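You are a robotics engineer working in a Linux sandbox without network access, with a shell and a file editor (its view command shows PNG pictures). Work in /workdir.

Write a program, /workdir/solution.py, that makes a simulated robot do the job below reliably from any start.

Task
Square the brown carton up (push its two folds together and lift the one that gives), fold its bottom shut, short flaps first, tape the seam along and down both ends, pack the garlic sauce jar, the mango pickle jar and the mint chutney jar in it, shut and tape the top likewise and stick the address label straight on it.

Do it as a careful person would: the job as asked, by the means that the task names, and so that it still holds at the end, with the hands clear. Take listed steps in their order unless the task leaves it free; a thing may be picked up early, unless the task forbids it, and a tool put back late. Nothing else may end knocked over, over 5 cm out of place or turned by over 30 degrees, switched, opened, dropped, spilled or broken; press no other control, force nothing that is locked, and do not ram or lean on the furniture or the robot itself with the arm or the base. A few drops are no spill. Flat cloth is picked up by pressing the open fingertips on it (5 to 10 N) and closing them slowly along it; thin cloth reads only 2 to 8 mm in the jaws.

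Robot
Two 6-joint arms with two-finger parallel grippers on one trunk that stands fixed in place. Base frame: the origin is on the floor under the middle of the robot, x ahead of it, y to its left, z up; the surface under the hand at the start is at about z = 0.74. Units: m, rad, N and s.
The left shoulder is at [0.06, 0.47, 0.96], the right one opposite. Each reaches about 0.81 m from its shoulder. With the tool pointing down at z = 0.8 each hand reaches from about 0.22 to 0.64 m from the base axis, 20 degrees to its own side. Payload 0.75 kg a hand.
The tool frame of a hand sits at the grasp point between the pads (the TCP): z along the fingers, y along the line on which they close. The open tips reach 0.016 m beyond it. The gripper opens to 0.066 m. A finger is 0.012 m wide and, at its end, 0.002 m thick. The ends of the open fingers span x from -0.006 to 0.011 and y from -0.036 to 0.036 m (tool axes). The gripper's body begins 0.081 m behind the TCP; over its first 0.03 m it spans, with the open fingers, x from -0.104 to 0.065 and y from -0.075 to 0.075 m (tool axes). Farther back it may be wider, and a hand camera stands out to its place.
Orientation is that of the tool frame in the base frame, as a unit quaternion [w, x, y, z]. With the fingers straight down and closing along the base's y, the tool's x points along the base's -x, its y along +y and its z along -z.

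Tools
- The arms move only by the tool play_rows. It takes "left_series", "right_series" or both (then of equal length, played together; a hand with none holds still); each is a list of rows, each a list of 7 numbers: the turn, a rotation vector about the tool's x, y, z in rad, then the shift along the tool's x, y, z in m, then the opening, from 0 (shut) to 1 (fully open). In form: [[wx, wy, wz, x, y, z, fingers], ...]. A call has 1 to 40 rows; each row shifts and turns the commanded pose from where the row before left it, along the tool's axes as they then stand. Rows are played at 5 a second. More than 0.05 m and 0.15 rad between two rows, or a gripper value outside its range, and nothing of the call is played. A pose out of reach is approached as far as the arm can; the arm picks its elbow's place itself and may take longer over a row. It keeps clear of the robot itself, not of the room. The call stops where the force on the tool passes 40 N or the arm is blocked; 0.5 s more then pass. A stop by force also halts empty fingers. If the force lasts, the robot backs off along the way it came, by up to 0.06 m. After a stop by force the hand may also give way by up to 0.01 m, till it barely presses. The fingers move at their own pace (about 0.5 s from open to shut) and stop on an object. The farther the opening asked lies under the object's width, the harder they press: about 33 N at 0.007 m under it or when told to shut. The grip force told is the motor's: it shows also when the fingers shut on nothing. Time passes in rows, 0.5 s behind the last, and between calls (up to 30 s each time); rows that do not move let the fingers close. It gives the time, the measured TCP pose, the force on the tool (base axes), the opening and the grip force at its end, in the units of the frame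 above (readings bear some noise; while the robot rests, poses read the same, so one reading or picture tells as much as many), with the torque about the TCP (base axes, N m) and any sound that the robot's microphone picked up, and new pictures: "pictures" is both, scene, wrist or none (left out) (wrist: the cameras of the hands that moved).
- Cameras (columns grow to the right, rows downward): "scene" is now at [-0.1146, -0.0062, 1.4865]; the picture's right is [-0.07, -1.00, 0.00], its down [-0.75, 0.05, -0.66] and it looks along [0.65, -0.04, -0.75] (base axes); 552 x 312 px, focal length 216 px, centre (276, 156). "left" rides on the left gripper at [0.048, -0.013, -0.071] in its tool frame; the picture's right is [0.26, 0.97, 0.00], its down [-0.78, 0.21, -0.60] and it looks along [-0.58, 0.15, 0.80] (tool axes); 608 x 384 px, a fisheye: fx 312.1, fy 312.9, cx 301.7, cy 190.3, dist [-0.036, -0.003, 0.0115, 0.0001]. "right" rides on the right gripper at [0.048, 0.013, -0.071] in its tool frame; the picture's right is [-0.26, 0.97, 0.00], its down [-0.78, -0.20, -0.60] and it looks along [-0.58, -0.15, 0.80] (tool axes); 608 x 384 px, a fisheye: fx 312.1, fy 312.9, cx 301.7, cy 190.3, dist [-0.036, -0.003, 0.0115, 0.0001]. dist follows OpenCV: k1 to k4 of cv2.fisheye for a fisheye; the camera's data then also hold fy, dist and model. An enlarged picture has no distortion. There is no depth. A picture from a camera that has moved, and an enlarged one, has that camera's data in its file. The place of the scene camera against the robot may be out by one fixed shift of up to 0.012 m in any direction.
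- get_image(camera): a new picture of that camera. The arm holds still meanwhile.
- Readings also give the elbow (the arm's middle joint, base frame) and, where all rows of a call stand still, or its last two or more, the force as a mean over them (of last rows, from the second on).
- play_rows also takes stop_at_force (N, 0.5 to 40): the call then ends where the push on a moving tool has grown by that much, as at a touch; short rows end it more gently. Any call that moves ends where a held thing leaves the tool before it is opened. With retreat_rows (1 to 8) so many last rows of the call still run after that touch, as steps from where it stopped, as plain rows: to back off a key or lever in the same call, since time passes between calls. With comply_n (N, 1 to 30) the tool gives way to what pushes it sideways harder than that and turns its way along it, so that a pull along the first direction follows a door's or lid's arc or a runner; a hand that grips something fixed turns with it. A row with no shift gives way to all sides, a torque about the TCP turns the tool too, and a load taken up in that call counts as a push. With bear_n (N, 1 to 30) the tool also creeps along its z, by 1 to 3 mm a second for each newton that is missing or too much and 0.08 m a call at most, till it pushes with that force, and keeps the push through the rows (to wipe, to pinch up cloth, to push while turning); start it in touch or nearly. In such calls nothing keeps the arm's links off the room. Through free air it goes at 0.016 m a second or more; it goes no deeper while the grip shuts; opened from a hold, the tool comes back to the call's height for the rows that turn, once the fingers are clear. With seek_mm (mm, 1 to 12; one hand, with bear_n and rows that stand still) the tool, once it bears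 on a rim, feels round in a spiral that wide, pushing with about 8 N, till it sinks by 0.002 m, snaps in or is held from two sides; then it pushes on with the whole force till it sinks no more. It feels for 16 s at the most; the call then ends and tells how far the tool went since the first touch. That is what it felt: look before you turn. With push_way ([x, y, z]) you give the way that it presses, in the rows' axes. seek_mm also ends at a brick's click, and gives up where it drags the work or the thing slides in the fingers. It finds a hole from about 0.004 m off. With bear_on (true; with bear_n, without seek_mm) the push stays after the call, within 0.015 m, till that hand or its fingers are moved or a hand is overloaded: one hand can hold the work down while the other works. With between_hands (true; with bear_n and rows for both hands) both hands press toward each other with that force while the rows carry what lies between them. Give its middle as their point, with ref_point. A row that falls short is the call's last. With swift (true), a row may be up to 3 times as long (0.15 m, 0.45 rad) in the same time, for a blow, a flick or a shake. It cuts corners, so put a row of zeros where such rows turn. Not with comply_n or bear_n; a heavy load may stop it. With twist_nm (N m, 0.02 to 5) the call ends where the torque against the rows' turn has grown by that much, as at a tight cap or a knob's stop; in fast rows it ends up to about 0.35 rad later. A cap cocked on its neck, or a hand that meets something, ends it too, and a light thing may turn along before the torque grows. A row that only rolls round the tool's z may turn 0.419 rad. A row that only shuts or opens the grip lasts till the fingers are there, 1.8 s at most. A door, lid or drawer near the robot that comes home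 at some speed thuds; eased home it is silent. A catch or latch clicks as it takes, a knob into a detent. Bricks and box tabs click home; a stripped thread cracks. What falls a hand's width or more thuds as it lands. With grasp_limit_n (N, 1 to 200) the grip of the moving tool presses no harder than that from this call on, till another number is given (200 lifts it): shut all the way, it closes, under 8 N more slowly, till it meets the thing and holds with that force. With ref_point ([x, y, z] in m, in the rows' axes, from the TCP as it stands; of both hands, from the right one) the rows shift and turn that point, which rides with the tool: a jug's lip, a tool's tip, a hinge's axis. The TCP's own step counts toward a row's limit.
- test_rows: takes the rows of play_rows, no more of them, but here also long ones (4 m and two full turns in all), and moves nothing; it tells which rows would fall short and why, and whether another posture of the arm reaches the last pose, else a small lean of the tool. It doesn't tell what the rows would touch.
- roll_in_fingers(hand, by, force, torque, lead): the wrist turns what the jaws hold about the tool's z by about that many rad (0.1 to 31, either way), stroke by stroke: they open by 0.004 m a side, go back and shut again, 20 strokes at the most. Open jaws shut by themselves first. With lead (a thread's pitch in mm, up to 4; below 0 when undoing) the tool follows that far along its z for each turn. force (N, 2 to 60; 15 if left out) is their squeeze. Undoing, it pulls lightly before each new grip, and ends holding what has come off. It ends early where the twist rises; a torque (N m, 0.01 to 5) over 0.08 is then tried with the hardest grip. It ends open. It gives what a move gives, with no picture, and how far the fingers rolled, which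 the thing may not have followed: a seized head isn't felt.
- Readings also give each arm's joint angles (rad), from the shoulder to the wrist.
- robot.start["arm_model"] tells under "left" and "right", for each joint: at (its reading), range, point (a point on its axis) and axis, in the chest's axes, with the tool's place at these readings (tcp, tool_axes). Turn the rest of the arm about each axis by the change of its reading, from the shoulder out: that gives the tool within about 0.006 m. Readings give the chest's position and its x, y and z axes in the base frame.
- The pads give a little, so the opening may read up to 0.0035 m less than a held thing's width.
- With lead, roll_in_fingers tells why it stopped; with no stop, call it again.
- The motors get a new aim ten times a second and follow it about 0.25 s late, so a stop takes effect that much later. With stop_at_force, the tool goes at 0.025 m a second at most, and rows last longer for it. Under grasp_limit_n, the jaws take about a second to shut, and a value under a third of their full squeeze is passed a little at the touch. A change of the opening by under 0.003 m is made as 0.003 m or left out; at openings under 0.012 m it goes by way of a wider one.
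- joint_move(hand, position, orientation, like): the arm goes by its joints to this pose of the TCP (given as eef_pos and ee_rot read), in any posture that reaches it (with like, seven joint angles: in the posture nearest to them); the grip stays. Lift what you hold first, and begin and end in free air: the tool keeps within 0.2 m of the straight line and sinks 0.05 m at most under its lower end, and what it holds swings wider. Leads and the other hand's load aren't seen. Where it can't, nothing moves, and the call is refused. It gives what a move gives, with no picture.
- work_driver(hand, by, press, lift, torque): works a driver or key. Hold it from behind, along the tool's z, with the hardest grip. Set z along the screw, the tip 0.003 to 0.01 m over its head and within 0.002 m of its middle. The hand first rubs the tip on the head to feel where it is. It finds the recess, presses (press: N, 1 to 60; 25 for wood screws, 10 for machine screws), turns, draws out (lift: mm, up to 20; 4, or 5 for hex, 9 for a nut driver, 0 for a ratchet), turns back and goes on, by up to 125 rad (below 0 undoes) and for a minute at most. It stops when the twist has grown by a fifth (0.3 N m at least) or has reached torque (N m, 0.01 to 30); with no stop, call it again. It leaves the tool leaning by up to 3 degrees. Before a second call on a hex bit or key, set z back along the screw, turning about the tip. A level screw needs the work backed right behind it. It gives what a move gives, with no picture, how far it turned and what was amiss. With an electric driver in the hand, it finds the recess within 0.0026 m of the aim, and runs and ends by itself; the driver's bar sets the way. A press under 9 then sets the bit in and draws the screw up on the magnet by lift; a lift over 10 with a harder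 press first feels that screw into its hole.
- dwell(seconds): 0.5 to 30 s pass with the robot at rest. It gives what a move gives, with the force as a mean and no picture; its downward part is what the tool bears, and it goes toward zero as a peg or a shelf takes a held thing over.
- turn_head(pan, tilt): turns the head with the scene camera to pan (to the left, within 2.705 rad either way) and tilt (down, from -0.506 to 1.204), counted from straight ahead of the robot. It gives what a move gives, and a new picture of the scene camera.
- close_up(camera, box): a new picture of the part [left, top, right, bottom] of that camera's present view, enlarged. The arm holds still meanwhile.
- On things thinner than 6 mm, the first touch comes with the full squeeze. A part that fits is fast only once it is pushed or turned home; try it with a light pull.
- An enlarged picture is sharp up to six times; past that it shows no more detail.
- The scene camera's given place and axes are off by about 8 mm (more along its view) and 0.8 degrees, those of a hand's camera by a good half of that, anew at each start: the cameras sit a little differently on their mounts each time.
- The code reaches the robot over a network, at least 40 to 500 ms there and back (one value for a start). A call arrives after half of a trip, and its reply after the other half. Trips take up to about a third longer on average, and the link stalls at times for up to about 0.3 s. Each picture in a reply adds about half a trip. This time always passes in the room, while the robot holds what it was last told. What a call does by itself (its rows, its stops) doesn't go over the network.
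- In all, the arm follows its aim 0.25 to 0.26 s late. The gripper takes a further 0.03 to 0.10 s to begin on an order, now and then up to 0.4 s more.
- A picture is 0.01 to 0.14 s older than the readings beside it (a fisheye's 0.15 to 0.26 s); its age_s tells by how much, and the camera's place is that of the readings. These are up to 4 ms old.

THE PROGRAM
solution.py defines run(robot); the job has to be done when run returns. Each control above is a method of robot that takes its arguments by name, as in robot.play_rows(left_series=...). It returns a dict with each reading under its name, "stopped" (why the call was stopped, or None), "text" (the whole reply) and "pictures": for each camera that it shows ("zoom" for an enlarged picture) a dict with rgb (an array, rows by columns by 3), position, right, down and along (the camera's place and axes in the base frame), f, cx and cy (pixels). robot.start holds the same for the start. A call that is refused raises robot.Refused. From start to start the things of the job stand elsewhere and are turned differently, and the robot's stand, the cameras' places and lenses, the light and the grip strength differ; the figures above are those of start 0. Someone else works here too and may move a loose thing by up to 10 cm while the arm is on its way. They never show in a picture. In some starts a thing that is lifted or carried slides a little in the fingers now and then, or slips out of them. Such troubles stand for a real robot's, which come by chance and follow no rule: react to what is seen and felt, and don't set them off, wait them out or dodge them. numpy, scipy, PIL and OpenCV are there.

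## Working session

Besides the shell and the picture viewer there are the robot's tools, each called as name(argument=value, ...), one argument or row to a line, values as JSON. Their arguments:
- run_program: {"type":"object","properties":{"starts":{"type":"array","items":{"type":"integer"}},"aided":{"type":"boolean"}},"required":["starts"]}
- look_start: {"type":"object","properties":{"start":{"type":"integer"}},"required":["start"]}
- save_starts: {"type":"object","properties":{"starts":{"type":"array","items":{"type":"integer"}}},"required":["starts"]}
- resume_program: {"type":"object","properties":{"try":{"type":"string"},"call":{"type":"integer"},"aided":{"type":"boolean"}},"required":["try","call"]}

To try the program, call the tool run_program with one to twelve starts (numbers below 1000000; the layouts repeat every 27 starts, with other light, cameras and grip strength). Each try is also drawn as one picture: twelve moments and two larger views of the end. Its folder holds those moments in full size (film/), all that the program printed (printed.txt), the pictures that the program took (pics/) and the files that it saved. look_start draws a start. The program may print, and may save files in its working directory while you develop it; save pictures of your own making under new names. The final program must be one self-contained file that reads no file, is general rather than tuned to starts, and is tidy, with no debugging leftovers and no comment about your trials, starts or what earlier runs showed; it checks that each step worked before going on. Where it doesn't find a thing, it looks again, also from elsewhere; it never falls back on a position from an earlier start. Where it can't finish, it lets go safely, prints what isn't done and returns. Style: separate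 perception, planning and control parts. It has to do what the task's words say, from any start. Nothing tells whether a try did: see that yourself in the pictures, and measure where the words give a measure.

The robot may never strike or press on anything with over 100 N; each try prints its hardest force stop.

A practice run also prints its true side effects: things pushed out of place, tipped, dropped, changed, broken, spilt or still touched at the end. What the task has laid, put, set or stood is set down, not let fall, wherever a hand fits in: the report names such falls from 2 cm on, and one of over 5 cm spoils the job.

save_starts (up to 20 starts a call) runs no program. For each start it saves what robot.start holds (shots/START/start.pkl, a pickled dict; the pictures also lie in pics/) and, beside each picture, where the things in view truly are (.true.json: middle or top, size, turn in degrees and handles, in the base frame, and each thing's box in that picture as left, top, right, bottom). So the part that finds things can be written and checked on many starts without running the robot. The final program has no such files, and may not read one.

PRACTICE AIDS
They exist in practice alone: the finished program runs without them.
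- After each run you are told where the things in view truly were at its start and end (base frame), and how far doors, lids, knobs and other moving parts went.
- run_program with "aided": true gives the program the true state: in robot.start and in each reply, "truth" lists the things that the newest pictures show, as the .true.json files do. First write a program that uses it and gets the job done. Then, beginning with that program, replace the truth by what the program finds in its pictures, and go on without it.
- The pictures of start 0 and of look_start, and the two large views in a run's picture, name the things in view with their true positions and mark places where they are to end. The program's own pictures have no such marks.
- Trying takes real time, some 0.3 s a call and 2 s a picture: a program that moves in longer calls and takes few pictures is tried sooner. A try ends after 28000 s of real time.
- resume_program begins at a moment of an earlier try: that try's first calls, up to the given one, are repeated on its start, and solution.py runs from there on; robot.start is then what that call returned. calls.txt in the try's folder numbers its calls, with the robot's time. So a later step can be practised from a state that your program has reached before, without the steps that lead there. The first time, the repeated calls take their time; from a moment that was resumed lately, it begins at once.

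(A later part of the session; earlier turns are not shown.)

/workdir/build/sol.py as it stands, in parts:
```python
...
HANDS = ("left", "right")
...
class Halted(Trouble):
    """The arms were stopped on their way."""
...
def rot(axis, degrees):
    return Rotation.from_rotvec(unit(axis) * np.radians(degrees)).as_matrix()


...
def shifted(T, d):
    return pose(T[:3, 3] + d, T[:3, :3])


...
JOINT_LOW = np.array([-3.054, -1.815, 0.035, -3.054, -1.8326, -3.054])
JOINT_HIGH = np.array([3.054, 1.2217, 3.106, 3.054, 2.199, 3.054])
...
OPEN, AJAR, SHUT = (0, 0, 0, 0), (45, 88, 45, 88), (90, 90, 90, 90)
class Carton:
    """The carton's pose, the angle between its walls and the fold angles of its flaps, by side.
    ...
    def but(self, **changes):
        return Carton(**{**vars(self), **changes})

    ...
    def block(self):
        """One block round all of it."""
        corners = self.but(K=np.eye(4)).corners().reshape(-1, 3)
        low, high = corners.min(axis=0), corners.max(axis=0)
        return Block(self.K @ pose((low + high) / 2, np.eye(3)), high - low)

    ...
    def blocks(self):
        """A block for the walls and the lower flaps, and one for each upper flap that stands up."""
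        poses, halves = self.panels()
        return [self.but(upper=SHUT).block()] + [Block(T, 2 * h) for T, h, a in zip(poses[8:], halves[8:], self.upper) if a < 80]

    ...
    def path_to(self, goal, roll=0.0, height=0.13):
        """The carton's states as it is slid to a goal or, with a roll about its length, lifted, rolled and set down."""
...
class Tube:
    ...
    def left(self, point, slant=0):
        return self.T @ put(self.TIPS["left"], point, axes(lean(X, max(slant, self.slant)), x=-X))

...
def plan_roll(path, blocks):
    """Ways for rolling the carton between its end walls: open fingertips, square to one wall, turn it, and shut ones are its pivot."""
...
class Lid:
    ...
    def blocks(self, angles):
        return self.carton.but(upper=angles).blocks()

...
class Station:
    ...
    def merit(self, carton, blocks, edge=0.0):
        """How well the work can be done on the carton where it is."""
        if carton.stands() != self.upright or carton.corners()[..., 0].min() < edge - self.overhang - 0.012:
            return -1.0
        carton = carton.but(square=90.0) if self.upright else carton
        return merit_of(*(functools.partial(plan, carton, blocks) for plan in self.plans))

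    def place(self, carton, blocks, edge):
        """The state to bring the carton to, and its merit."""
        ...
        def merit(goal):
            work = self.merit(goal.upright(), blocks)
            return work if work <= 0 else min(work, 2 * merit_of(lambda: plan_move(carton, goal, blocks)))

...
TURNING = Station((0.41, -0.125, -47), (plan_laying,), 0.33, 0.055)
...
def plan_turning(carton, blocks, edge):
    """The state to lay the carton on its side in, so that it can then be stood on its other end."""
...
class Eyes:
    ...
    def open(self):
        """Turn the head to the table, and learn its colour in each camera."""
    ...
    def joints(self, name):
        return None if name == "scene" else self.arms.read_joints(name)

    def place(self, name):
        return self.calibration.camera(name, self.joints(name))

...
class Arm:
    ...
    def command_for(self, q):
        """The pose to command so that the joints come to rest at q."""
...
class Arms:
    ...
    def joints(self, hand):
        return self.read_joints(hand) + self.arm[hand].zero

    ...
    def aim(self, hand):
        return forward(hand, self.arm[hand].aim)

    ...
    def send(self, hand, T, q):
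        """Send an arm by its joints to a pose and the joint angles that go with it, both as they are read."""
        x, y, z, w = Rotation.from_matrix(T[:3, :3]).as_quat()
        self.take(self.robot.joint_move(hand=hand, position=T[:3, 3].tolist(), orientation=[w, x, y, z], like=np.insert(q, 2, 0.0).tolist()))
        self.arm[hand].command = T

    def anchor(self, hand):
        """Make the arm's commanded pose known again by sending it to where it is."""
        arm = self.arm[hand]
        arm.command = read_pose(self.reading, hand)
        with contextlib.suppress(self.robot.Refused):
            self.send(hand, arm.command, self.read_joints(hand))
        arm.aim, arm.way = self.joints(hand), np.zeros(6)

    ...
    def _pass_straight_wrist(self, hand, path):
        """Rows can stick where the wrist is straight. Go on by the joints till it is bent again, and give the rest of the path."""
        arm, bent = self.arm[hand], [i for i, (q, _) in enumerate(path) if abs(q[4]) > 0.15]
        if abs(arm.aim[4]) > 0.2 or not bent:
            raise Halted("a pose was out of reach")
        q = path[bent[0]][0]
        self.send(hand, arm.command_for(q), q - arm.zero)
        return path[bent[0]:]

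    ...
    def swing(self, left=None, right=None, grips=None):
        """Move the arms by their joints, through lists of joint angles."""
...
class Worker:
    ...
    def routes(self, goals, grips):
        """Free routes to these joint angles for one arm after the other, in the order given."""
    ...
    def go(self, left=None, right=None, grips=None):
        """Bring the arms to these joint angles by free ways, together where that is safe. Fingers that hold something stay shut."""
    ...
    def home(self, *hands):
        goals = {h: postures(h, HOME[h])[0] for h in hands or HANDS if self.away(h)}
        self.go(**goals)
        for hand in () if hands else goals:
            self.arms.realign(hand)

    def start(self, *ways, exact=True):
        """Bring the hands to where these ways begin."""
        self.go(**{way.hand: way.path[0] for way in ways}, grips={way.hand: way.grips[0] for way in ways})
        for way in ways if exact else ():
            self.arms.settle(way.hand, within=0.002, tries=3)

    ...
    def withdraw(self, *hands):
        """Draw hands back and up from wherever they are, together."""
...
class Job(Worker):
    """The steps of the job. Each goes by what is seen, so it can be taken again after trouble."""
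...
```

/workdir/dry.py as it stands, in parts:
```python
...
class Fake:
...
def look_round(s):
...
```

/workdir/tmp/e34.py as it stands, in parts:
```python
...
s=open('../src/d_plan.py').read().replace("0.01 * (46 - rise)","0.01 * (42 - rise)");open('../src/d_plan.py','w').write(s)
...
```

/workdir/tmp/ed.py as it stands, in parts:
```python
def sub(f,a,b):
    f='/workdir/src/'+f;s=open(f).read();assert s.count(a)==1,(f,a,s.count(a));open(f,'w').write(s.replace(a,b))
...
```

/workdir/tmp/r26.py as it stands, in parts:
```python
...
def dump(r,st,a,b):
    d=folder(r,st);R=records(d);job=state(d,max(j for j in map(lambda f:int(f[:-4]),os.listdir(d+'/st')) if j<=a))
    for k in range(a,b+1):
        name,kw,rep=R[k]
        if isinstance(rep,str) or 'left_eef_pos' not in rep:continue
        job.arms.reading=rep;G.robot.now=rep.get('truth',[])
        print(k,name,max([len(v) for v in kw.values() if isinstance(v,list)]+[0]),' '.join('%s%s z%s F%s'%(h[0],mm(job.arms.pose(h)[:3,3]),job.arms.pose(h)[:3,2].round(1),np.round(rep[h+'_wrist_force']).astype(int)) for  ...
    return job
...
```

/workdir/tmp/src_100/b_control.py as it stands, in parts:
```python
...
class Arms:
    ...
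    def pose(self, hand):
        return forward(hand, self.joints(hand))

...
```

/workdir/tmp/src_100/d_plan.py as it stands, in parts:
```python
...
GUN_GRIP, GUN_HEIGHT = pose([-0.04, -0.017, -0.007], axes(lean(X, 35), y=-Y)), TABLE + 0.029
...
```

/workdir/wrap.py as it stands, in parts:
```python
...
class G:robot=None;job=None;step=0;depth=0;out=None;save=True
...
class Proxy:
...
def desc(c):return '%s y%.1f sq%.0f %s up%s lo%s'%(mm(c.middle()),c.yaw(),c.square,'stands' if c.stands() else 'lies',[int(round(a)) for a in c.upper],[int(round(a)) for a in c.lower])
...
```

View /workdir/runs/101_start4001/film/10_593s.png

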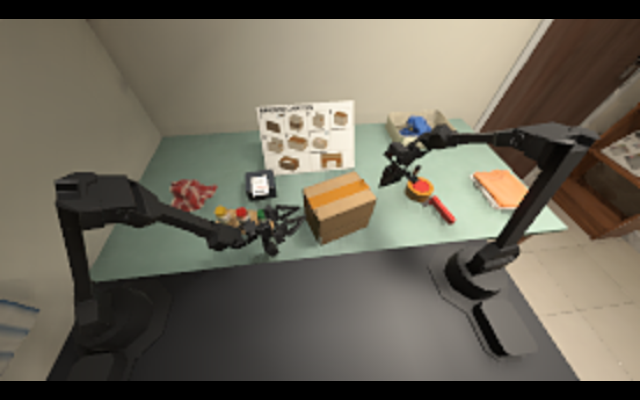

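```bash
cd /workdir && cat rp.py | head -60; cat wrap.py | head -80; grep -n "def plan_turning" -A22 src/d_plan.py; grep -n "def plan_roll" -A40 src/d_plan.py; grep -n "^TURNING" -B1 -A3 src/d_plan.py
```

```text
"""Offline access to recorded runs."""
import sys,os,glob,pickle
sys.path.insert(0,'/workdir')
import wrap
from wrap import *
G.save=False
def folder(r,n):return '/workdir/runs/%03d_start%d'%(r,n)
@functools.cache
def numbers(d):
    R=records(d);return dict(zip([k for k in R if not isinstance(R[k][2],str) and R[k][2]['pictures']][::-1],sorted({int(f.split('_')[0]) for f in os.listdir(d+'/pics')})[::-1]))
@functools.cache
def records(d):
    out={}
    with open(d+'/replies.pkl','rb') as f:
        while True:
            try:n,name,kw,r=pickle.load(f)
            except EOFError:return out
            out[n]=(name,kw,r)
def with_rgb(d,n,r):
    if isinstance(r,str):return r
    return {**r,'pictures':{k:{**v,'rgb':cv2.imread('%s/pics/%03d_%s.png'%(d,numbers(d)[n],k))[...,::-1].copy()} for k,v in r['pictures'].items()}}
class Replay:
    """Gives the recorded pictures in order; a motion gives the last reading before the next picture."""
    class Refused(Exception):pass
    def __init__(s,d,n=0):s.d=d;s.R=records(d);s.n=n;s.start=with_rgb(d,0,s.R[0][2]) if n==0 else {}
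    def __getattr__(s,name):
        def call(**kw):
            seen=('get_image','close_up','turn_head')
            nxt=min([k for k in s.R if k>s.n and s.R[k][0] in seen],default=None)
            if nxt is None:raise Stop
            if name in seen:
                while s.R[nxt][0]!=name or s.R[nxt][1].get('camera')!=kw.get('camera'):nxt=min(k for k in s.R if k>nxt)
                s.n=nxt;G.robot.n=nxt;return with_rgb(s.d,nxt,s.R[nxt][2])
            k=max(k for k in s.R if k<nxt and not isinstance(s.R[k][2],str) and 'left_eef_pos' in s.R[k][2])
            return {**s.R[k][2],'stopped':None,'text':''}
        return call
def state(d,n,out=None):
    G.out=out or sys.stdout;G.robot=Proxy(Replay(d,n),n)
    if n==0:G.job=Job(G.robot)
    else:G.job,G.step,G.robot.n,G.robot.truth=Un(open('%s/st/%d.pkl'%(d,n),'rb')).load()
    return G.job
def view_at(job,d,n,R=None):
    """The view of call n under the job's calibration."""
    R=R or records(d);r=with_rgb(d,n,R[n][2]);name=R[n][1].get('camera','scene');p=list(r['pictures'].values())[0];e=job.eyes
    k=max(k for k in R if k<=n and not isinstance(R[k][2],str) and 'left_eef_pos' in R[k][2]);job.arms.reading=R[k][2]
    given=e.calibration.given_scene if name=='scene' else camera_pose(p)
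    return View(p,e.place(name)@np.linalg.inv(given)@camera_pose(p),e.tint[name])
def show(ims,cols,name='/workdir/tmp/m.png',scale=1):
    ims=[np.dstack([np.uint8(np.clip(i,0,1)*255)]*3) if i.ndim==2 else i for i in ims];ims=[cv2.resize(i,None,fx=scale,fy=scale,interpolation=cv2.INTER_AREA) for i in ims]
    H=max(i.shape[0] for i in ims);W=max(i.shape[1] for i in ims);ims=[np.pad(i,((0,H-i.shape[0]),(0,W-i.shape[1]),(0,0))) for i in ims];ims+=[ims[0]*0]*(-len(ims)%cols)
    cv2.imwrite(name,np.vstack([np.hstack(ims[i:i+cols]) for i in range(0,len(ims),cols)])[...,::-1])
def draw(v,c,col=(0,255,255)):
    poses,halves=c.panels();B=Boxes(halves,0.004);W,px,_=B.edges(v,poses);d=W-v.T[:3,3];n=np.linalg.norm(d,axis=1);im=v.rgb.copy()
    for x,y in px[first_hit(v.T[:3,3],d/n[:,None],poses,halves)>n-0.001].round().astype(int):
        if 0<=x<im.shape[1] and 0<=y<im.shape[0]:im[y,x]=col
    return im
def explain(hand,poses,opening,blocks,work=None,load=None):
    for path in joint_paths(hand,poses) or [None]:
        if path is None:print('  no path');continue
        r=[]
"""Development wrapper round build/sol.py: logs, saves states (st/CALL.pkl), resumes (cfg.json), records replies for replay."""
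import sys,json,pickle,time,os,traceback,functools
sys.path.insert(0,os.environ.get('SOL','/workdir/build'))
import sol
from sol import *
np.set_printoptions(precision=4,suppress=True,linewidth=190)
class G:robot=None;job=None;step=0;depth=0;out=None;save=True
def log(*a):
    r=G.robot;line='%4d %5.0f '%(r.n,r.t)+'  '*G.depth+' '.join(map(str,a))
    if G.out is None:G.out=open('log.txt','a')
    G.out.write(line+'\n');G.out.flush()
class Proxy:
    def __init__(s,robot,n=0):
        s.r=robot;s.start=robot.start;s.Refused=robot.Refused;s.n=n;s.t=0;s.truth={};s.now=[];s.note(robot.start);s.rec=None
        if G.save:s.rec=open('replies.pkl','wb');s.record('start',{},robot.start)
    def record(s,name,kw,r):
        if s.rec:pickle.dump((s.n,name,kw,r if isinstance(r,str) else {**r,'pictures':{k:{a:b for a,b in v.items() if a!='rgb'} for k,v in (r.get('pictures') or {}).items()}}),s.rec);s.rec.flush()
    def note(s,r):
        s.t=r.get('time_s',s.t)
        if r.get('truth'):s.now=r['truth'];s.truth.update({t['name']:t for t in s.now})
    def __getattr__(s,name):
        def call(**kw):
            if s.t>getattr(G,'limit',1e9):raise Stop
            s.n+=1
            try:r=getattr(s.r,name)(**kw)
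            except s.Refused as e:log('REFUSED',name,str(e)[:200]);s.record(name,kw,str(e));raise
            s.note(r);s.record(name,kw,r)
            if r.get('stopped'):log('STOPPED',r['stopped'][:200])
            h=[x for x in re.findall(r'heard: (.*)',r.get('text','')) if x!='rip']
            if h:log('heard',*h)
            return r
        return call
class Pk(pickle.Pickler):
    def persistent_id(s,o):
        if isinstance(o,Proxy):return 'robot'
        if isinstance(o,np.ndarray) and o.size>50000:return ('a',o.shape)
class Gone:pass
class Un(pickle.Unpickler):
    def find_class(s,m,n):
        try:return super().find_class(m,n)
        except AttributeError:return Gone
    def persistent_load(s,p):return G.robot if p=='robot' else np.zeros(p[1],np.uint8)
def save():
    if G.save:
        os.makedirs('st',exist_ok=True)
        with open('st/%d.pkl'%G.robot.n,'wb') as f:Pk(f).dump((G.job,G.step,G.robot.n,G.robot.truth))
def true_carton(truth):
    L={t['name'][13:]:t for t in truth if t['name'].startswith('brown carton') and 'inside' not in t['name']}
    sq=[t['now'] if n!='back wall' else 180-t['now'] for n,t in L.items() if n in('left wall','right wall','back wall')]
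    if not sq:return None
    th=np.radians(sq[0]);e=np.array([np.cos(th),-np.sin(th),0])*0.07
    mid={'':np.array([0,0.0018,0])-e,'front':np.array([0,0.0018,0])-e,'back':e-[0,0.0018,0],'left':np.array([-0.1068,0,0]),'right':np.array([0.1068,0,0])}
    M=[];P=[]
    for n,t in L.items():
        w=n.split()
        if not w or w[1]=='wall':M.append(mid[w[0] if w else '']);P.append(t['centre'])
        else:M.append(mid[w[0]]+Z*0.0505*(1 if w[1]=='top' else -1));P.append(t['pivot'])
    M=np.array(M);P=np.array(P);U,S,V=np.linalg.svd((P-P.mean(0)).T@(M-M.mean(0)));R=U@np.diag([1,1,np.linalg.det(U@V)])@V
    return pose(P.mean(0)-R@M.mean(0),R),sq[0],{''.join(w[0] for w in n.split()[:2]):round(t['now']) for n,t in L.items() if 'flap' in n and abs(t['now'])>1}
def mm(v):return '('+' '.join('%.0f'%(x*1e3) for x in v)+')'
def desc(c):return '%s y%.1f sq%.0f %s up%s lo%s'%(mm(c.middle()),c.yaw(),c.square,'stands' if c.stands() else 'lies',[int(round(a)) for a in c.upper],[int(round(a)) for a in c.lower])
def truth_line():
    t=true_carton(G.robot.now)
    return '' if t is None else '| TRUE %s y%.1f z%s sq%.0f %s'%(mm(t[0][:3,3]),yaw_of(t[0][:3,0]),t[0][:3,2].round(2),t[1],' '.join('%s%d'%kv for kv in sorted(t[2].items())))
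def thing(name):
    t=[t for t in G.robot.now if t['name']==name]
    return '| TRUE %s y%.1f tilt%g'%(mm(t[0]['centre']),t[0]['yaw'],t[0]['tilt']) if t else ''
def short(a):
    if isinstance(a,Way):return '%s:%s:%.2f'%(a.hand[0],re.sub(r'np\.\w+|\s','',str(a.note))[:40] if not isinstance(a.note,(np.ndarray,Tube)) else '',a.merit)
    if isinstance(a,Carton):return desc(a)
    if isinstance(a,Station):return [k for k,v in vars(sol).items() if v is a][0]
    if isinstance(a,np.ndarray):return mm(a[:3,3]) if a.shape==(4,4) else mm(a) if a.shape==(3,) else '.'
    if isinstance(a,(list,tuple)):return '['+' '.join(short(x) for x in a[:4])+']'
    if isinstance(a,(float,np.floating)):return '%.4g'%a
    return str(a) if isinstance(a,(str,int,bool,np.bool_,type(None))) else '.'
def watch(cls,name,after=None,enter=False,saves=False):
    if not hasattr(cls,name):return
    f=getattr(cls,name)
    @functools.wraps(f)
    def g(s,*a,**k):
745:def plan_turning(carton, blocks, edge):
746-    """The state to lay the carton on its side in, so that it can then be stood on its other end."""
747-    def merit(goal):
748-        path, upright = carton.path_to(goal, -90), goal.placed(PACKING.wish, PACKING.wish[2], 180)
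749-        room = path_merit(path, blocks)
750-        return room if room <= 0 else min(room, merit_of(lambda: plan_roll(path, blocks), lambda: plan_move(goal, upright, blocks[:1])))
751-
752-    goal, value = best_place(places_round(carton, LYING, -90, blocks, edge, 0.02), merit, 0.25, 10)
753-    if value <= 0:
754-        raise Trouble("there is no room to turn the carton over")
755-    return goal
756-
757-
758-def plan_views(hand, mount, target, blocks, other, rng, count=8):
759-    """Postures, as unlike each other as can be, in which a hand's camera looks at a target; in an order that is quick to pass."""
760-    found = []
761-    for _ in range(5000):
762-        look = rot(Z, rng.uniform(0, 360)) @ lean(X, rng.uniform(0, 55))
763-        along = unit(look + rng.normal(size=3) * 0.1)
764-        camera = pose(target - look * rng.uniform(0.24, 0.36), rot(along, rng.uniform(0, 360)) @ axes(along, x=X + 0.01 * Y))
765-        for q in postures(hand, camera @ np.linalg.inv(mount)):
766-            if ease(q) > 0.15:
767-                balls = arm_balls(hand, q, 1.0)
340:def plan_roll(path, blocks):
341-    """Ways for rolling the carton between its end walls: open fingertips, square to one wall, turn it, and shut ones are its pivot."""
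342-    steps, spot = squeeze_steps(path), (-0.028, 0.024)
343-    work = [c.blocks() for c, _ in steps]
344-    turners, pivots = [], []
345-    for hand, side in zip(HANDS, (-1, 1)):
346-        turning, resting = [], []
347-        for turn, tilt in itertools.product((-30, -15, 0, 15, 30, 150, 165, 180, 195, 210), (-10, 0, 10)):
348-            R = axes(-side * X, x=Z) @ rot(Z, turn) @ rot(Y, tilt)
349-            turning.append(([on_end_wall(c, side, spot, c.K[:3, :3] @ R, gap) for c, gap in steps], 0.02 * abs(tilt), (turn, tilt)))
350-        for tilt, turn, flip in itertools.product((45, 60), (-60, -30, 0, 30, 60), (1, -1)):
351-            R = axes(rot(X, turn) @ lean(-side * X, 90 - tilt), x=flip * X)
352-            poses = [on_end_wall(c, side, spot, rot(Z, c.yaw()) @ R, gap) for c, gap in steps]
353-            resting.append((poses, 0.002 * (abs(turn) + tilt - 45), (tilt, turn, flip)))
354-        turners.append(find_ways(hand, turning, 0.8, blocks, work))
355-        pivots.append(find_ways(hand, resting, 0.0, blocks, work))
356-    return best_pair([(turners[0], pivots[1]), (pivots[0], turners[1])])
357-
358-
359-def plan_pinch(path, flaps, asides, blocks):
360-    """Ways for moving the carton by one of these flaps, told by their panels, pinched so far from its middle."""
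361-    states, ways = [path[0]] + path + [path[-1]], []
362-    panels = [c.panels() for c in states]
363-    for hand, flap in itertools.product(HANDS, flaps):
364-        choices = []
365-        for slant, flip, aside in itertools.product(range(-60, 61, 15), (1, -1), asides):
366-            R = axes(rot(Y, slant) @ -Z, y=flip * Y)
367-            G = put([0, 0, TIP], [-aside * np.sign(R[0, 2] + 1e-6), 0, FLAP / 2 - 0.026], R)
368-            back = shifted(G, 0.045 * Z + 0.02 * (Z - R[:, 2]) * (aside > 0))
369-            holds = [back] + [G] * len(path) + [back]
370-            choices.append(([poses[flap] @ T for (poses, _), T in zip(panels, holds)], 0.003 * abs(slant) + aside, (flap, slant, flip, aside)))
371-        others = [[Block(T, 2 * h) for i, (T, h) in enumerate(zip(*p)) if i != flap] for p in panels]
372-        ways += find_ways(hand, choices, 0.45, blocks, [c.blocks() for c in states], tight=others)
373-    return best_first(ways)
374-
375-
376-def plan_jar(hand, foot, slant, blocks, beside=()):
377-    """Ways down to a jar that stands, or is to stand, on this spot, beside other jars."""
378-    choices = []
379-    for turn in range(0, 360, 15):
380-        T = pose(foot, rot(Z, turn)) @ jar_grip(slant)
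740-                                          for plan, droop in ((plan_stroke, 14), (plan_stroke, 0), (plan_taping, 7))], 0.45, 0.055)
741:TURNING = Station((0.41, -0.125, -47), (plan_laying,), 0.33, 0.055)
742-PACKING = Station((0.41, -0.18, -75), (plan_packing,), 0.5, 0.01)
743-
744-
```

```bash
cd /workdir; cat dry.py | head -70; sed -n 200,235p src/b_control.py; ls -d runs/098_* runs/099_* | tr '\n' ' '; grep -n "^def ease" -A16 src/a_geometry.py; grep -n "^LIMITS\|^def within_limits" -A4 src/a_geometry.py; grep -n "^def own_gap" -A16 src/c_space.py; grep -n "^def find_route" -A32 src/c_space.py
```

```text
"""Kinematic dry run with believed perception: python3 dry.py LAYOUT.."""
import sys,os,json,pickle,time
import wrap
from wrap import *
class Fake:
    class Refused(Exception):pass
    def __init__(s,n):
        s.start=pickle.load(open(f'/workdir/shots/{n}/start.pkl','rb'));s.t=0
        s.th={t['name']:t for c in('left','right','scene') for t in json.load(open(f'/workdir/shots/{n}/pics/000_{c}.true.json'))['things']}
        for k in range(102,113):
            if k%27==n and os.path.exists(f'/workdir/runs/081_start{k}/cal.pkl'):s.th={**pickle.load(open(f'/workdir/runs/081_start{k}/cal.pkl','rb'))['truth'],**s.th}
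        import glob
        for d in sorted(glob.glob('/workdir/runs/0[89][569]*_start*')+glob.glob('/workdir/runs/09*_start*')):
            if int(d.split('start')[1])%27==n and os.path.exists(d+'/replies.pkl'):
                with open(d+'/replies.pkl','rb') as f:
                    for _ in range(8):
                        r=pickle.load(f)[3]
                        if not isinstance(r,str):s.th={**{t['name']:t for t in r.get('truth',[])},**s.th}
                break
        s.th.setdefault('carton leaflet',dict(name='carton leaflet',centre=[0.8,-0.1,0],yaw=-90))
        if 'red tape gun' not in s.th:print('no gun');s.th['red tape gun']=dict(name='red tape gun',centre=[0.477,-0.486,0],yaw=10)
        s.q={h:np.array(s.start[h+'_joint angles'])[[0,1,3,4,5,6]] for h in HANDS};s.g={h:1 for h in HANDS}
        s.T={h:forward(h,s.q[h]) for h in HANDS};s.m=dict(s.q)
    def reply(s,**k):
        r=dict(time_s=round(s.t,1),stopped=None,text='heard: rip',pictures={})
        for h in HANDS:
            T=forward(h,s.m[h]);x,y,z,w=Rotation.from_matrix(T[:3,:3]).as_quat()
            r.update({h+'_eef_pos':list(T[:3,3]),h+'_ee_rot':[w,x,y,z],h+'_finger_gap':max(s.g[h]*JAW,G.width.get(h,0)),h+'_joint angles':list(np.insert(s.m[h],2,0))})
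        r.update(k);return r
    def play_rows(s,left_series=None,right_series=None,**k):
        for h,rows in zip(HANDS,(left_series,right_series)):
            for r in rows or []:
                assert len(rows)<=40 and np.linalg.norm(r[:3])<=0.15 and np.linalg.norm(r[3:6])<=0.05 and 0<=r[6]<=1,r
                s.T[h]=s.T[h]@pose(r[3:6],rot_exp(r[:3]));q=inverse(h,s.T[h],s.q[h])
                if not within_limits(q,0):log('LIMIT',h,q);continue
                if np.abs(q-s.q[h]).max()>0.7:log('JUMP',h,s.q[h],q)
                s.q[h]=q;s.g[h]=r[6];sag,band=joint_lag(h,q);s.m[h]=np.clip(s.m[h],q+sag-band,q+sag+band)
                if r[6]>0.1:G.width[h]=0
        s.t+=0.2*len(left_series or right_series)+0.9
        return s.reply()
    def joint_move(s,hand,position,orientation,like=None):
        w,x,y,z=orientation;s.T[hand]=pose(position,Rotation.from_quat([x,y,z,w]).as_matrix());s.q[hand]=inverse(hand,s.T[hand],np.array(like)[[0,1,3,4,5,6]]);s.t+=0.9;return s.reply()
    def dwell(s,seconds):s.t+=seconds;return s.reply()
G.width={};G.save=False
def look_round(s):
    s.home();th=G.robot.r.th;t=s.table;P=lambda n,z,dy=0:pose([*th[n]['centre'][:2],z],rot(Z,th[n]['yaw']+dy))
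    t.edge=pickle.load(open('/workdir/tmp/edges.pkl','rb'))[G.n][0] if os.path.exists('/workdir/tmp/edges.pkl') else 0.25
    t.gun=s.gun_place=P('red tape gun',GUN_HEIGHT);t.label=P('address label',TABLE+LABEL_HEIGHT,90);t.board=P('preserves board',TABLE)
    t.leaflet=P('carton leaflet',TABLE,90);t.leaflet=t.leaflet@pose([-0.088,0,0],np.eye(3))
    t.jars={n:np.array(th[n]['centre'])-0.033*Z for n in LIDS}
    K=true_carton(list(th.values()))[0];t.carton=lying_flat(K[:3,3],yaw_of(K[:3,0]));log(desc(t.carton),t.edge,short(t.leaflet),yaw_of(t.leaflet[:3,0]),yaw_of(t.label[:3,0]))
    s.eyes.look=lambda *a:None
    class Cal:mount=lambda s,h:None
    s.eyes.calibration=Cal()
Job.look_round=look_round
Table.find_grip=lambda s,g:drooped(g,8)
Table.seam_is_taped=lambda s:True
def push(s,key,feel,times=1.0,shift=(0,0)):
    goal,p=s.at(key,*shift);s.arms.trace(right=s.arms.bearing('right',[goal],p*times,s.spot),speed=0.04);s.depths.append(0.0);return True
Roller.push=push
def find_carton(s,*a):s.perhaps=();log('carton',desc(s.carton))
Table.find_carton=find_carton;Table.carton_is_still=lambda s:True
Table.find_jar=Table.find_gun=Table.find_label=lambda *a:0.0
Table.label_at=lambda *a:None;Table.jar_stands=lambda *a:True;Table.confirm_label=lambda *a:None
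_g=Arms.grasp
def grasp(s,hand,name,least,most,*a,**k):G.width[hand]=(least+most)/2;return _g(s,hand,name,least,most,*a,**k)
Arms.grasp=grasp
Job.lift_fold=lambda s,tube:(20,0.048)
if __name__=='__main__':
    for n in map(int,sys.argv[1:]):

    def trace(self, left=None, right=None, speed=0.2, grips=None, **options):
        """Lead the hands through lists of poses of equal length, on straight lines between them; grips may hold such lists too."""
        ways = {h: [self.aim(h)] + list(poses) for h, poses in zip(HANDS, (left, right)) if poses is not None}
        lines, marks = {h: [] for h in ways}, [0]
        for i in range(len(next(iter(ways.values()))) - 1):
            spans = [apart(w[i], w[i + 1]) for w in ways.values()]
            n = int(max(max(d * 5 / speed, a / 0.13) for d, a in spans)) + 1
            for h, w in ways.items():
                lines[h] += [blend(w[i], w[i + 1], (k + 1) / n) for k in range(n)]
            marks.append(marks[-1] + n)
        grips = {h: g if np.isscalar(g) else np.interp(np.arange(marks[-1]) + 1, marks, [self.arm[h].opening, *g])
                 for h, g in (grips or {}).items()}
        self.follow(**lines, grips=grips, **options)

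    def swing(self, left=None, right=None, grips=None):
        """Move the arms by their joints, through lists of joint angles."""
        paths = {}
        for h, stops in zip(HANDS, (left, right)):
            if stops is None:
                continue
            q, path = self.arm[h].aim, []
            self.arm[h].trim = np.zeros(6)
            for goal in stops:
                samples = [forward(h, q + (goal - q) * t) for t in np.linspace(0, 1, 11)]
                pace = max(max(d / 0.04, a / 0.13) for d, a in map(apart, samples, samples[1:])) * 10
                n = int(max(pace, np.abs(goal - q).max() / 0.2)) + 1
                path += [q + (goal - q) * (i + 1) / n for i in range(n)]
                q = goal
            paths[h] = [(q, (grips or {}).get(h, self.arm[h].opening)) for q in path]
        self.play(paths)
        for h in paths:
            if np.abs(self.joints(h) - self.arm[h].aim).max() > 0.5:
                self.anchor(h)
                raise Halted(f"the {h} wrist has turned the other way")

runs/098_start1106 runs/098_start1108 runs/098_start1109 runs/098_start1112 runs/098_start1121 runs/098_start1125 runs/098_start1128 runs/098_start1130 runs/098_start1136 runs/098_start1138 runs/098_start1146 runs/098_start1156 runs/099_start3025 runs/099_start3026 runs/099_start3028 runs/099_start3029 runs/099_start3030 runs/099_start3036 runs/099_start3037 runs/099_start3038 runs/099_start3042 runs/099_start3046 runs/099_start3047 runs/099_start3053 195:def within_limits(q, margin=0.09):
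196-    return q is not None and (q > JOINT_LOW + margin).all() and (q < JOINT_HIGH - margin).all()
197-
198-
199-def joint_lag(hand, q):
76:def own_gap(hand, balls):
77-    """How far a hand and its load are from the platform and from the foot and upper part of their own arm."""
78-    foot = np.array([[*(SHOULDER[hand] - k * Z), r] for k, r in ((0, 0.06), (0.07, 0.08))])
79-    return min(room_gap(balls, [PLATFORM]), ball_gap(balls[:-10], np.vstack([foot, balls[-3:]])))
80-
81-
82-def ease(q):
83-    """How far a posture is from the arm's limits, in rad: joint ends, full stretch and a straight wrist."""
84-    return min((q - JOINT_LOW).min(), (JOINT_HIGH - q).min(), (q[2] - STRETCHED) * 0.7, abs(q[4]) * 0.7)
85-
86-
87-def joint_path(hand, q, poses, margin=0.09, jump=1.2):
88-    """The unbroken joint path that leads on from q through a list of poses, or None."""
89-    path = [q]
90-    for T in poses:
91-        q = inverse(hand, T, path[-1])
92-        if not within_limits(q, margin) or np.abs(q - path[-1]).max() > jump:
116:def find_route(start, goal, gap, wanted=0.03):
117-    """Joint angles to pass on the way to a goal so that gap(q) stays near what is wanted or what the ends allow."""
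118-    ends = [(q, min(gap(q), wanted)) for q in (start, goal)]
119-
120-    def free(a, b):
121-        for q in itertools.chain(*itertools.starmap(between, itertools.pairwise([a] + legs(a, b)))):
122-            needed = min(wanted, *(g + 0.03 * np.abs(q - e).max() for e, g in ends)) - 0.004
123-            if gap(q) < needed:
124-                return False
125-        return True
126-
127-    if free(start, goal):
128-        return legs(start, goal)
129-    rng = np.random.default_rng(0)
130-    trees = [[[start]], [[goal]]]
131-    for turn in range(600):
132-        grown, other = trees[turn % 2], trees[1 - turn % 2]
133-        mix = rng.uniform()
134-        q = start * mix + goal * (1 - mix) + [0, -0.3, -0.1, 0, 0, 0] + rng.normal(size=6) * (0.2 + turn / 600)
135-        q = np.clip(q, np.maximum(JOINT_LOW + 0.1, [-9, -9, STRETCHED + 0.25, -9, -9, -9]), JOINT_HIGH - 0.1)
136-        branch = min(grown, key=lambda b: np.abs(b[-1] - q).sum() + 0.5 * len(b))
137-        if abs(q[4]) < BENT or gap(q) < wanted or not free(branch[-1], q):
138-            continue
139-        grown.append(branch + [q])
140-        for rest in sorted(other, key=lambda b: np.abs(b[-1] - q).sum() + 0.5 * len(b))[:2]:
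141-            if free(q, rest[-1]):
142-                route = grown[-1] + rest[::-1]
143-                return [q for a, b in itertools.pairwise(route if turn % 2 == 0 else route[::-1]) for q in legs(a, b)]
144-    raise Trouble("there is no free way for the arm")
```

```bash
cd /workdir && cat > tmp/o1.py <<'E'
import sys; sys.path.insert(0,'/workdir')
import dry
from dry import *
G.out=sys.stdout;G.n=5;G.robot=Proxy(Fake(5));j=G.job=Job(G.robot);j.look_round();t=j.table
print(JOINT_LOW,JOINT_HIGH)
import inspect;print(inspect.getsource(Carton)[:2600])
t.gun=pose([0.435,-0.415,GUN_HEIGHT],rot(Z,14))
pickle.dump((t.gun,t.label,t.board,t.leaflet,t.jars,t.edge,t.carton),open('/workdir/tmp/o1.pkl','wb'))
E
python3 tmp/o1.py 2>&1 | tail -70; grep -n "def plan_laying" -A10 src/d_plan.py; grep -n "def find_ways" -A32 src/d_plan.py src/c_space.py | cut -d- -f3-; grep -n "def squeeze_steps" -A10 src/d_plan.py; grep -n "^def legs" -A14 src/c_space.py; sed -n 1,58p src/b_control.py | grep -n "def command_for" -A18
```

```text
   3     6 (458 -162 746) y-88.3 sq2 lies up[0, 0, 0, 0] lo[0, 0, 0, 0] 0.219 (712 -100 740) 0.0 6.000000000000001
[-3.054  -1.815   0.035  -3.054  -1.8326 -3.054 ] [3.054  1.2217 3.106  3.054  2.199  3.054 ]
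class Carton:
    """The carton's pose, the angle between its walls and the fold angles of its flaps, by side.

    Its frame lies in the middle of its walls, x along it to the right. The upper flaps are those at +z."""

    def __init__(self, K, lower=OPEN, upper=OPEN, square=90.0):
        self.K, self.lower, self.upper, self.square = K, lower, upper, square

    def but(self, **changes):
        return Carton(**{**vars(self), **changes})

    def panels(self):
        """Poses and half sizes of the four walls, the lower flaps and the upper flaps."""
        e = HINGE_SHORT / 2 * heading(-self.square)
        corners = [-e - X * HINGE_LONG / 2, -e + X * HINGE_LONG / 2, e + X * HINGE_LONG / 2, e - X * HINGE_LONG / 2]
        poses, halves = np.tile(np.eye(4), (12, 1, 1)), np.zeros((12, 3))
        for i in range(4):
            a, b = corners[i], corners[(i + 1) % 4]
            length = np.linalg.norm(b - a)
            along = (b - a) / length
            out = np.array([-along[1], along[0], 0])
            middle, height = (a + b) / 2 + out * CARD / 2, HALF[2] - CARD * (i % 2)
            poses[i, :3], halves[i] = np.column_stack([along, out, Z, middle]), [length / 2, CARD / 2, height]
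            for k, end, angles in ((4, -1, self.lower), (8, 1, self.upper)):
                t = np.radians(angles[i])
                up, face = end * Z * np.cos(t) - out * np.sin(t), out * np.cos(t) + end * Z * np.sin(t)
                poses[k + i, :3] = np.column_stack([along * end, face, up, middle + end * height * Z + up * FLAP / 2])
                halves[k + i] = [length / 2 - SLOT, CARD / 2, FLAP / 2]
        return self.K @ poses, halves

    def block(self):
        """One block round all of it."""
        corners = self.but(K=np.eye(4)).corners().reshape(-1, 3)
        low, high = corners.min(axis=0), corners.max(axis=0)
        return Block(self.K @ pose((low + high) / 2, np.eye(3)), high - low)

    def room(self, blocks):
        """How far it is from these blocks."""
        block = self.block()
        return min(float(b.distance(apply(block.T, SKIN * block.half)).min()) for b in blocks)

    def blocks(self):
        """A block for the walls and the lower flaps, and one for each upper flap that stands up."""
        poses, halves = self.panels()
        return [self.but(upper=SHUT).block()] + [Block(T, 2 * h) for T, h, a in zip(poses[8:], halves[8:], self.upper) if a < 80]

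    def corners(self):
        """The corners of each panel."""
        poses, halves = self.panels()
        return np.einsum("nij,nkj->nki", poses[:, :3, :3], CORNERS * halves[:,
731:def plan_laying(carton, blocks):
732-    """Ways for laying the carton on its side, wherever there will be room for it."""
733-    return plan_roll(carton.path_to(carton.placed(LYING, LYING[2], -90), -90), blocks[:1])
734-
735-
736-LYING = (0.43, -0.14, -60)
737-SQUARING = Station((0.455, -0.11, -77), (plan_squaring, plan_raising), 0.3, 0.0, upright=False)
738-FOLDING = Station((0.375, -0.06, -92), (plan_shorts, plan_hooks, plan_longs), 0.24, -0.005)
739-TAPING = Station((0.397, -0.133, -43.5), [lambda carton, blocks, plan=plan, droop=droop: plan(carton, drooped(GUN_GRIP, droop), blocks)
740-                                          for plan, droop in ((plan_stroke, 14), (plan_stroke, 0), (plan_taping, 7))], 0.45, 0.055)
741-TURNING = Station((0.41, -0.125, -47), (plan_laying,), 0.33, 0.055)
src/d_plan.py:176:def find_ways(hand, choices, opening, blocks, work=None, load=None, tight=None):
    """Ways for (poses, cost, note) choices, the best first.

    For each pose, work holds blocks that only fingers and load may touch, and tight holds blocks that the fingers pass closely."""
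    ways = []
    for poses, cost, note in choices:
        for path in joint_paths(hand, poses):
            merit = min(min(ease(q) for q in path) / 0.25, 1.0)
            if merit < 0:
                continue
            way = Way(hand, poses, path, opening, load, merit, note)
            gaps = [room_gap(np.vstack(way.balls), blocks)] + [own_gap(hand, b) for b in way.balls]
            for i, balls in enumerate(way.balls):
                gaps.append(0.01 + room_gap(balls[FINGERS:FINGERS + len(HAND_BALLS)], [TABLE_TOP] + (work[i] if work else [])))
                gaps.append(3 * room_gap(balls[:FINGERS], tight[i] if tight else []))
            way.merit = min(merit, min(gaps) / 0.03)
            if way.merit > 0:
                way.merit -= cost
                ways.append(way)
    return best_first(ways)


def best_first(ways):
    return sorted(ways, key=lambda w: -w.merit)


def best_way(ways, what, like=None):
    """The best of these ways; one that begins as another way does is favoured."""
    if not ways:
        raise Trouble(f"no hand finds a way to {what}")
    return max(ways, key=lambda way: way.merit + 0.4 * (like is not None and way.begins_like(like)))


335:def squeeze_steps(path):
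336-    """The carton's state and the fingertips' distance from it as the hands come, carry it and leave."""
337-    return list(zip([path[0]] * 2 + path + [path[-1]] * 2, [0.03, 0.01] + [0.0] * len(path) + [0.01, 0.03]))
338-
339-
340-def plan_roll(path, blocks):
341-    """Ways for rolling the carton between its end walls: open fingertips, square to one wall, turn it, and shut ones are its pivot."""
342-    steps, spot = squeeze_steps(path), (-0.028, 0.024)
343-    work = [c.blocks() for c, _ in steps]
344-    turners, pivots = [], []
345-    for hand, side in zip(HANDS, (-1, 1)):
108:def legs(a, b):
109-    """The joint angles to pass on the way from a to b. Rows stick where the wrist is straight, so no other joint moves meanwhile."""
110-    if a[4] * b[4] >= 0:
111-        return [b]
112-    straight = a + (b - a) * a[4] / (a[4] - b[4])
113-    return [straight + np.eye(6)[4] * np.clip(q[4], -BENT, BENT) for q in (a, b)] + [b]
114-
115-
116-def find_route(start, goal, gap, wanted=0.03):
117-    """Joint angles to pass on the way to a goal so that gap(q) stays near what is wanted or what the ends allow."""
118-    ends = [(q, min(gap(q), wanted)) for q in (start, goal)]
119-
120-    def free(a, b):
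121-        for q in itertools.chain(*itertools.starmap(between, itertools.pairwise([a] + legs(a, b)))):
122-            needed = min(wanted, *(g + 0.03 * np.abs(q - e).max() for e, g in ends)) - 0.004
32:    def command_for(self, q):
33-        """The pose to command so that the joints come to rest at q."""
34-        self.way = np.clip(self.way + (q - self.aim) / 0.002, -1, 1)
35-        self.aim = q
36-        sag, band = joint_lag(self.hand, q)
37-        if self.burden:
38-            weight, spot = self.burden
39-            sag -= weight * jacobian(self.hand, q, spot)[2] / JOINT_STIFFNESS
40-        wanted = q - self.zero - sag + self.way * band - self.trim
41-        return forward(self.hand, np.clip(wanted, JOINT_LOW + 0.005, JOINT_HIGH - 0.005))
42-
43-
44-class Arms:
45-    """Moves both arms along joint paths and makes up for their sag and friction."""
46-
47-    def __init__(self, robot):
48-        self.robot = robot
49-        self.reading = robot.start
50-        self.arm = {h: Arm(h) for h in HANDS}
```

```bash
cd /workdir && grep -n "def placed" -A10 src/*.py | cut -d- -f3-; cat > tmp/o1.py <<'E'
import sys; sys.path.insert(0,'/workdir')
import dry
from dry import *
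G.out=sys.stdout;G.n=5;G.robot=Proxy(Fake(5));j=G.job=Job(G.robot);j.look_round();t=j.table
t.gun=pose([0.435,-0.415,GUN_HEIGHT],rot(Z,14))
c=Carton(pose([0.361,-0.137,0.861],rot(Z,-72)),OPEN,SHUT)
t.carton=c;print(desc(c),'merit',TURNING.merit(c,t.blocks(),t.edge))
for dx,dy,dyaw in((0,0,0),(0.003,0.002,1),(-0.003,-0.002,-1)):
    c=Carton(pose([0.361+dx,-0.137+dy,0.861],rot(Z,-72+dyaw)),OPEN,SHUT)
    try:goal=plan_turning(c,t.blocks(),t.edge)
    except Trouble as e:print(e);continue
    end=goal.but(K=shifted(goal.K,0.005*Z));ways=plan_roll(c.path_to(end,-90),t.blocks());print(desc(goal))
    for w in ways:
        print(w.hand,w.note,w.merit,w.poses[0][:3,3],'\n',w.path[0],w.path[len(w.path)//2],w.path[-1])
    r=j.routes([(w.hand,w.path[0]) for w in ways],{w.hand:w.grips[0] for w in ways});print(r,{h:j.arms.arm[h].aim for h in HANDS})
    if dx==0:pickle.dump([(w.hand,w.path[0],w.grips[0]) for w in ways],open('/workdir/tmp/o1.pkl','wb'))
g,m=TURNING.place(c,t.blocks(),t.edge);print(desc(g),m)
E
python3 tmp/o1.py 2>&1 | tail -40
```

```text
src/d_plan.py:71:    def placed(self, middle, yaw, roll=0.0):
        """The carton at rest at this place, rolled about its length from standing."""
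        return self.but(K=pose([middle[0], middle[1], 0], rot(Z, yaw) @ rot(X, roll))).rested()

    def folded(self, side, angle):
        return self.but(upper=[angle if i == side else a for i, a in enumerate(self.upper)])

    def stands(self):
        return self.K[2, 2] > 0.7

    def flat(self):

src/e_see.py:103:def placed(poses, owner, points):
    return np.einsum("nij,nj->ni", poses[owner, :3, :3], points) + poses[owner, :3, 3]


def first_hit(origin, rays, poses, halves):
    """How far each ray goes till it meets a box; infinite if it meets none."""
    start = np.einsum("bji,bj->bi", poses[:, :3, :3], origin - poses[:, :3, 3])[:, None]
    way = rays @ poses[:, :3, :3] + 1e-12
    a, b = (-halves[:, None] - start) / way, (halves[:, None] - start) / way
    near, far = np.minimum(a, b).max(axis=2), np.maximum(a, b).min(axis=2)
    return np.where((near <= far) & (near > 0), near, np.inf).min(axis=0)
   3     6 (458 -162 746) y-88.3 sq2 lies up[0, 0, 0, 0] lo[0, 0, 0, 0] 0.219 (712 -100 740) 0.0 6.000000000000001
(361 -137 861) y-72.0 sq90 stands up[90, 90, 90, 90] lo[0, 0, 0, 0] merit 1.0
(430 -140 814) y-60.0 sq90 lies up[90, 90, 90, 90] lo[0, 0, 0, 0]
left (195, 0) 0.6866506044926708 [0.2866 0.0015 0.905 ] 
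 [ 1.0365  0.5587  2.1937 -0.2373 -1.1914 -0.1725] [ 0.9916  0.5647  1.9994 -0.173  -1.0002  0.7299] [ 0.9378  0.7309  2.0132 -0.1186 -1.1758  1.3548]
right (45, 0, 1) 1.0 [ 0.382  -0.2924  0.9163] 
 [ 0.118   0.2356  1.9793  0.8192  1.251  -2.1693] [ 0.1981  0.4607  1.52    0.7663  1.4401 -2.0231] [ 0.1586  0.8312  1.0745  0.7215  1.5767 -2.061 ]
{'left': [array([ 0.7207,  0.0319,  2.1451, -0.1571,  0.25  ,  0.037 ]), array([ 0.7207,  0.0319,  2.1451, -0.1571, -0.25  ,  0.037 ]), array([ 1.0365,  0.5587,  2.1937, -0.2373, -1.1914, -0.1725])], 'right': [array([ 0.118 ,  0.2356,  1.9793,  0.8192,  1.251 , -2.1693])]} {'left': array([ 0.3114, -0.6506,  2.0821, -0.0533,  1.5438,  0.3084]), 'right': array([ 0.3114, -0.6506,  2.0821, -0.0533,  1.5438,  0.3084])}
(430 -140 814) y-60.0 sq90 lies up[90, 90, 90, 90] lo[0, 0, 0, 0]
left (195, 0) 0.6866506044926708 [0.2872 0.0022 0.905 ] 
 [ 1.0444  0.5573  2.1975 -0.2099 -1.1917 -0.1831] [ 0.9939  0.5641  2.0009 -0.1613 -1.0002  0.7235] [ 0.9378  0.7309  2.0132 -0.1186 -1.1758  1.3548]
right (45, 0, 1) 1.0 [ 0.3877 -0.29    0.9163] 
 [ 0.1238  0.258   1.9447  0.8115  1.2661 -2.1667] [ 0.2004  0.4712  1.5025  0.764   1.4485 -2.0216] [ 0.1586  0.8312  1.0745  0.7215  1.5767 -2.061 ]
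{'left': [array([ 0.7251,  0.0311,  2.1472, -0.1417,  0.25  ,  0.031 ]), array([ 0.7251,  0.0311,  2.1472, -0.1417, -0.25  ,  0.031 ]), array([ 1.0444,  0.5573,  2.1975, -0.2099, -1.1917, -0.1831])], 'right': [array([ 0.1238,  0.258 ,  1.9447,  0.8115,  1.2661, -2.1667])]} {'left': array([ 0.3114, -0.6506,  2.0821, -0.0533,  1.5438,  0.3084]), 'right': array([ 0.3114, -0.6506,  2.0821, -0.0533,  1.5438,  0.3084])}
(430 -140 814) y-60.0 sq90 lies up[90, 90, 90, 90] lo[0, 0, 0, 0]
left (195, 0) 0.6866506044926708 [0.286  0.0008 0.905 ] 
 [ 1.0287  0.5602  2.1893 -0.2647 -1.191  -0.1617] [ 0.9893  0.5654  1.9978 -0.1846 -1.0003  0.7363] [ 0.9378  0.7309  2.0132 -0.1186 -1.1758  1.3548]
right (45, 0, 1) 1.0 [ 0.3763 -0.2947  0.9163] 
 [ 0.1121  0.2132  2.0134  0.827   1.2362 -2.1717] [ 0.1958  0.4504  1.5374  0.7686  1.4317 -2.0246] [ 0.1586  0.8312  1.0745  0.7215  1.5767 -2.061 ]
{'left': [array([ 0.7163,  0.0329,  2.1426, -0.1726,  0.25  ,  0.0431]), array([ 0.7163,  0.0329,  2.1426, -0.1726, -0.25  ,  0.0431]), array([ 1.0287,  0.5602,  2.1893, -0.2647, -1.191 , -0.1617])], 'right': [array([ 0.1121,  0.2132,  2.0134,  0.827 ,  1.2362, -2.1717])]} {'left': array([ 0.3114, -0.6506,  2.0821, -0.0533,  1.5438,  0.3084]), 'right': array([ 0.3114, -0.6506,  2.0821, -0.0533,  1.5438,  0.3084])}
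   3     6 place [(410 -125 861) y-47.0 sq90 stands up[90, 90, 90, 90] lo[0, 0, 0, 0] 0.8] 
(410 -125 861) y-47.0 sq90 stands up[90, 90, 90, 90] lo[0, 0, 0, 0] 0.8
```

```bash
cd /workdir && sed -n 1,31p src/b_control.py; sed -n 50,60p src/b_control.py; grep -n "swing(" src/*.py; grep -n "mishaps =" src/*.py; grep -n "def rest" -A12 src/b_control.py; cat build.py | head -30
cat > tmp/t1.py <<'E'
import sys; sys.path.insert(0,'/workdir/build')
from sol import *
np.set_printoptions(precision=3,suppress=True,linewidth=190)
class P:
    def __init__(s,r):s.r=r;s.start=r.start;s.Refused=r.Refused
    def __getattr__(s,n):
        def call(**k):
            r=getattr(s.r,n)(**k)
            odd=[l[:260] for l in r['text'].split('\n') if 'reach' in l or 'stopped' in l]
            print(n,len(k.get('left_series') or []),len(k.get('right_series') or []),np.array(r['left_joint angles'])[[0,1,3,4,5,6]],odd)
            return r
        return call
def run(robot):
    print(robot.start['text'][:1500])
    j=Job(P(robot));a=j.arms
    for h in HANDS:a.anchor(h)
    j.table.all_blocks=lambda:[Carton(pose([0.361,-0.137,0.861],rot(Z,-72)),OPEN,SHUT).block()]
    goals=dict(left=np.array([1.0365,0.5587,2.1937,-0.2373,-1.1914,-0.1725]),right=np.array([0.118,0.2356,1.9793,0.8192,1.251,-2.1693]))
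    for i in range(4):
        try:
            if i==3:a.arm['left'].sticks=True
            print('--- back',i,a.arm['left'].sticks);j.withdraw(*HANDS);j.home()
            print('--- go');j.go(**goals,grips=dict(left=0.8,right=0.0));print('OK')
        except (Trouble,robot.Refused) as e:print('TROUBLE',e)
    j.withdraw(*HANDS);j.home()
E
cd tmp && cat > p1.py <<'E'
from ed import sub
sub('b_control.py','''        paths = {}
        for h, stops in zip(HANDS, (left, right)):
            if stops is None:
                continue
            q, path = self.arm[h].aim, []
''','''        paths = {}
        for h, stops in zip(HANDS, (left, right)):
            if stops is None:
                continue
            stops = self._flip_wrist(h, stops, grips) if self.arm[h].sticks else stops
            q, path = self.arm[h].aim, []
''')
sub('b_control.py','''                self.anchor(h)
                raise Halted(f"the {h} wrist has turned the other way")
''','''                self.anchor(h)
                self.arm[h].sticks = True
                raise Halted(f"the {h} wrist has turned the other way")

    def _flip_wrist(self, hand, stops, grips):
        """Go through stops as far as the wrist bends over to its other side, and do that by the joints. Gives the stops that are left."""
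        arm = self.arm[hand]
        i = next((i for i, q in enumerate(stops) if q[4] * arm.aim[4] < 0), None)
        if i is None:
            return stops
        if i:
            self.swing(**{hand: stops[:i]}, grips=grips)
        try:
            self.send(hand, arm.command_for(stops[i]), stops[i] - arm.zero)
        except self.robot.Refused:
            self.anchor(hand)
            return stops[i:]
        return self._flip_wrist(hand, stops[i:], grips)
''')
sub('b_control.py','''        if abs(arm.aim[4]) > 0.2 or not bent:
''','''        if abs(arm.aim[4]) > 0.2 or not bent:
            arm.sticks = True
''')
E
python3 p1.py
```

```text
from a_geometry import *

# ======================================================================
# Control
# ======================================================================

ROW_SHIFT, ROW_TURN, ROWS_PER_CALL = 0.049, 0.147, 40


def read_pose(reading, hand):
    w, x, y, z = reading[hand + "_ee_rot"]
    return pose(reading[hand + "_eef_pos"], Rotation.from_quat([x, y, z, w]).as_matrix())


class Arm:
    """What one arm has been told, where it is meant to be, its joints' zero errors and the state of their friction."""

    def __init__(self, hand):
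        self.hand = hand
        self.command = None
        self.aim = None
        self.way = np.zeros(6)
        self.trim = np.zeros(6)
        self.zero = np.zeros(6)
        self.opening = 1.0
        self.hold(None)

    def hold(self, name, load=None, burden=None):
        """Note what the hand holds, the balls that fill it, and its weight with the spot where that acts."""
        self.holds, self.load, self.burden = name, load, burden

        self.arm = {h: Arm(h) for h in HANDS}
        self.heard = []
        for h in HANDS:
            self.arm[h].opening = min(1.0, self.gap(h) / JAW)
            self.anchor(h)

    # ---- readings

    def take(self, reply):
        if "left_eef_pos" in reply:
            self.reading = reply
src/b_control.py:215:    def swing(self, left=None, right=None, grips=None):
src/g_job.py:45:            self.arms.swing(**turn, grips=grips)
src/g_job.py:224:        self.mishaps = (Trouble, robot.Refused, ValueError, IndexError, np.linalg.LinAlgError)
275:    def rest(self, *hands):
276-        """Let hands stay where they are, held by their joints' friction and pressing on nothing."""
277-        for h in hands:
278-            self.arm[h].aim, self.arm[h].way = self.joints(h), np.zeros(6)
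279-        self.play({h: [(self.arm[h].aim, self.arm[h].opening)] for h in hands})
"""build.py [final]: concatenates src/*.py into build/sol.py; with 'final' also into solution.py"""
import glob,re,sys,os
parts=[re.sub(r'(?m)^from [a-z]_\w+ import \*\n','',open(f).read()).strip('\n') for f in sorted(glob.glob('/workdir/src/*.py'),key=lambda f:{'b':'f2'}.get(os.path.basename(f)[0],os.path.basename(f)[0]+'1'))]
text='\n\n\n'.join(parts)+'\n'
os.makedirs('/workdir/build',exist_ok=True);open('/workdir/build/sol.py','w').write(text)
if 'final' in sys.argv:open('/workdir/solution.py','w').write(text)
print(len(text.split('\n')),'lines')
```

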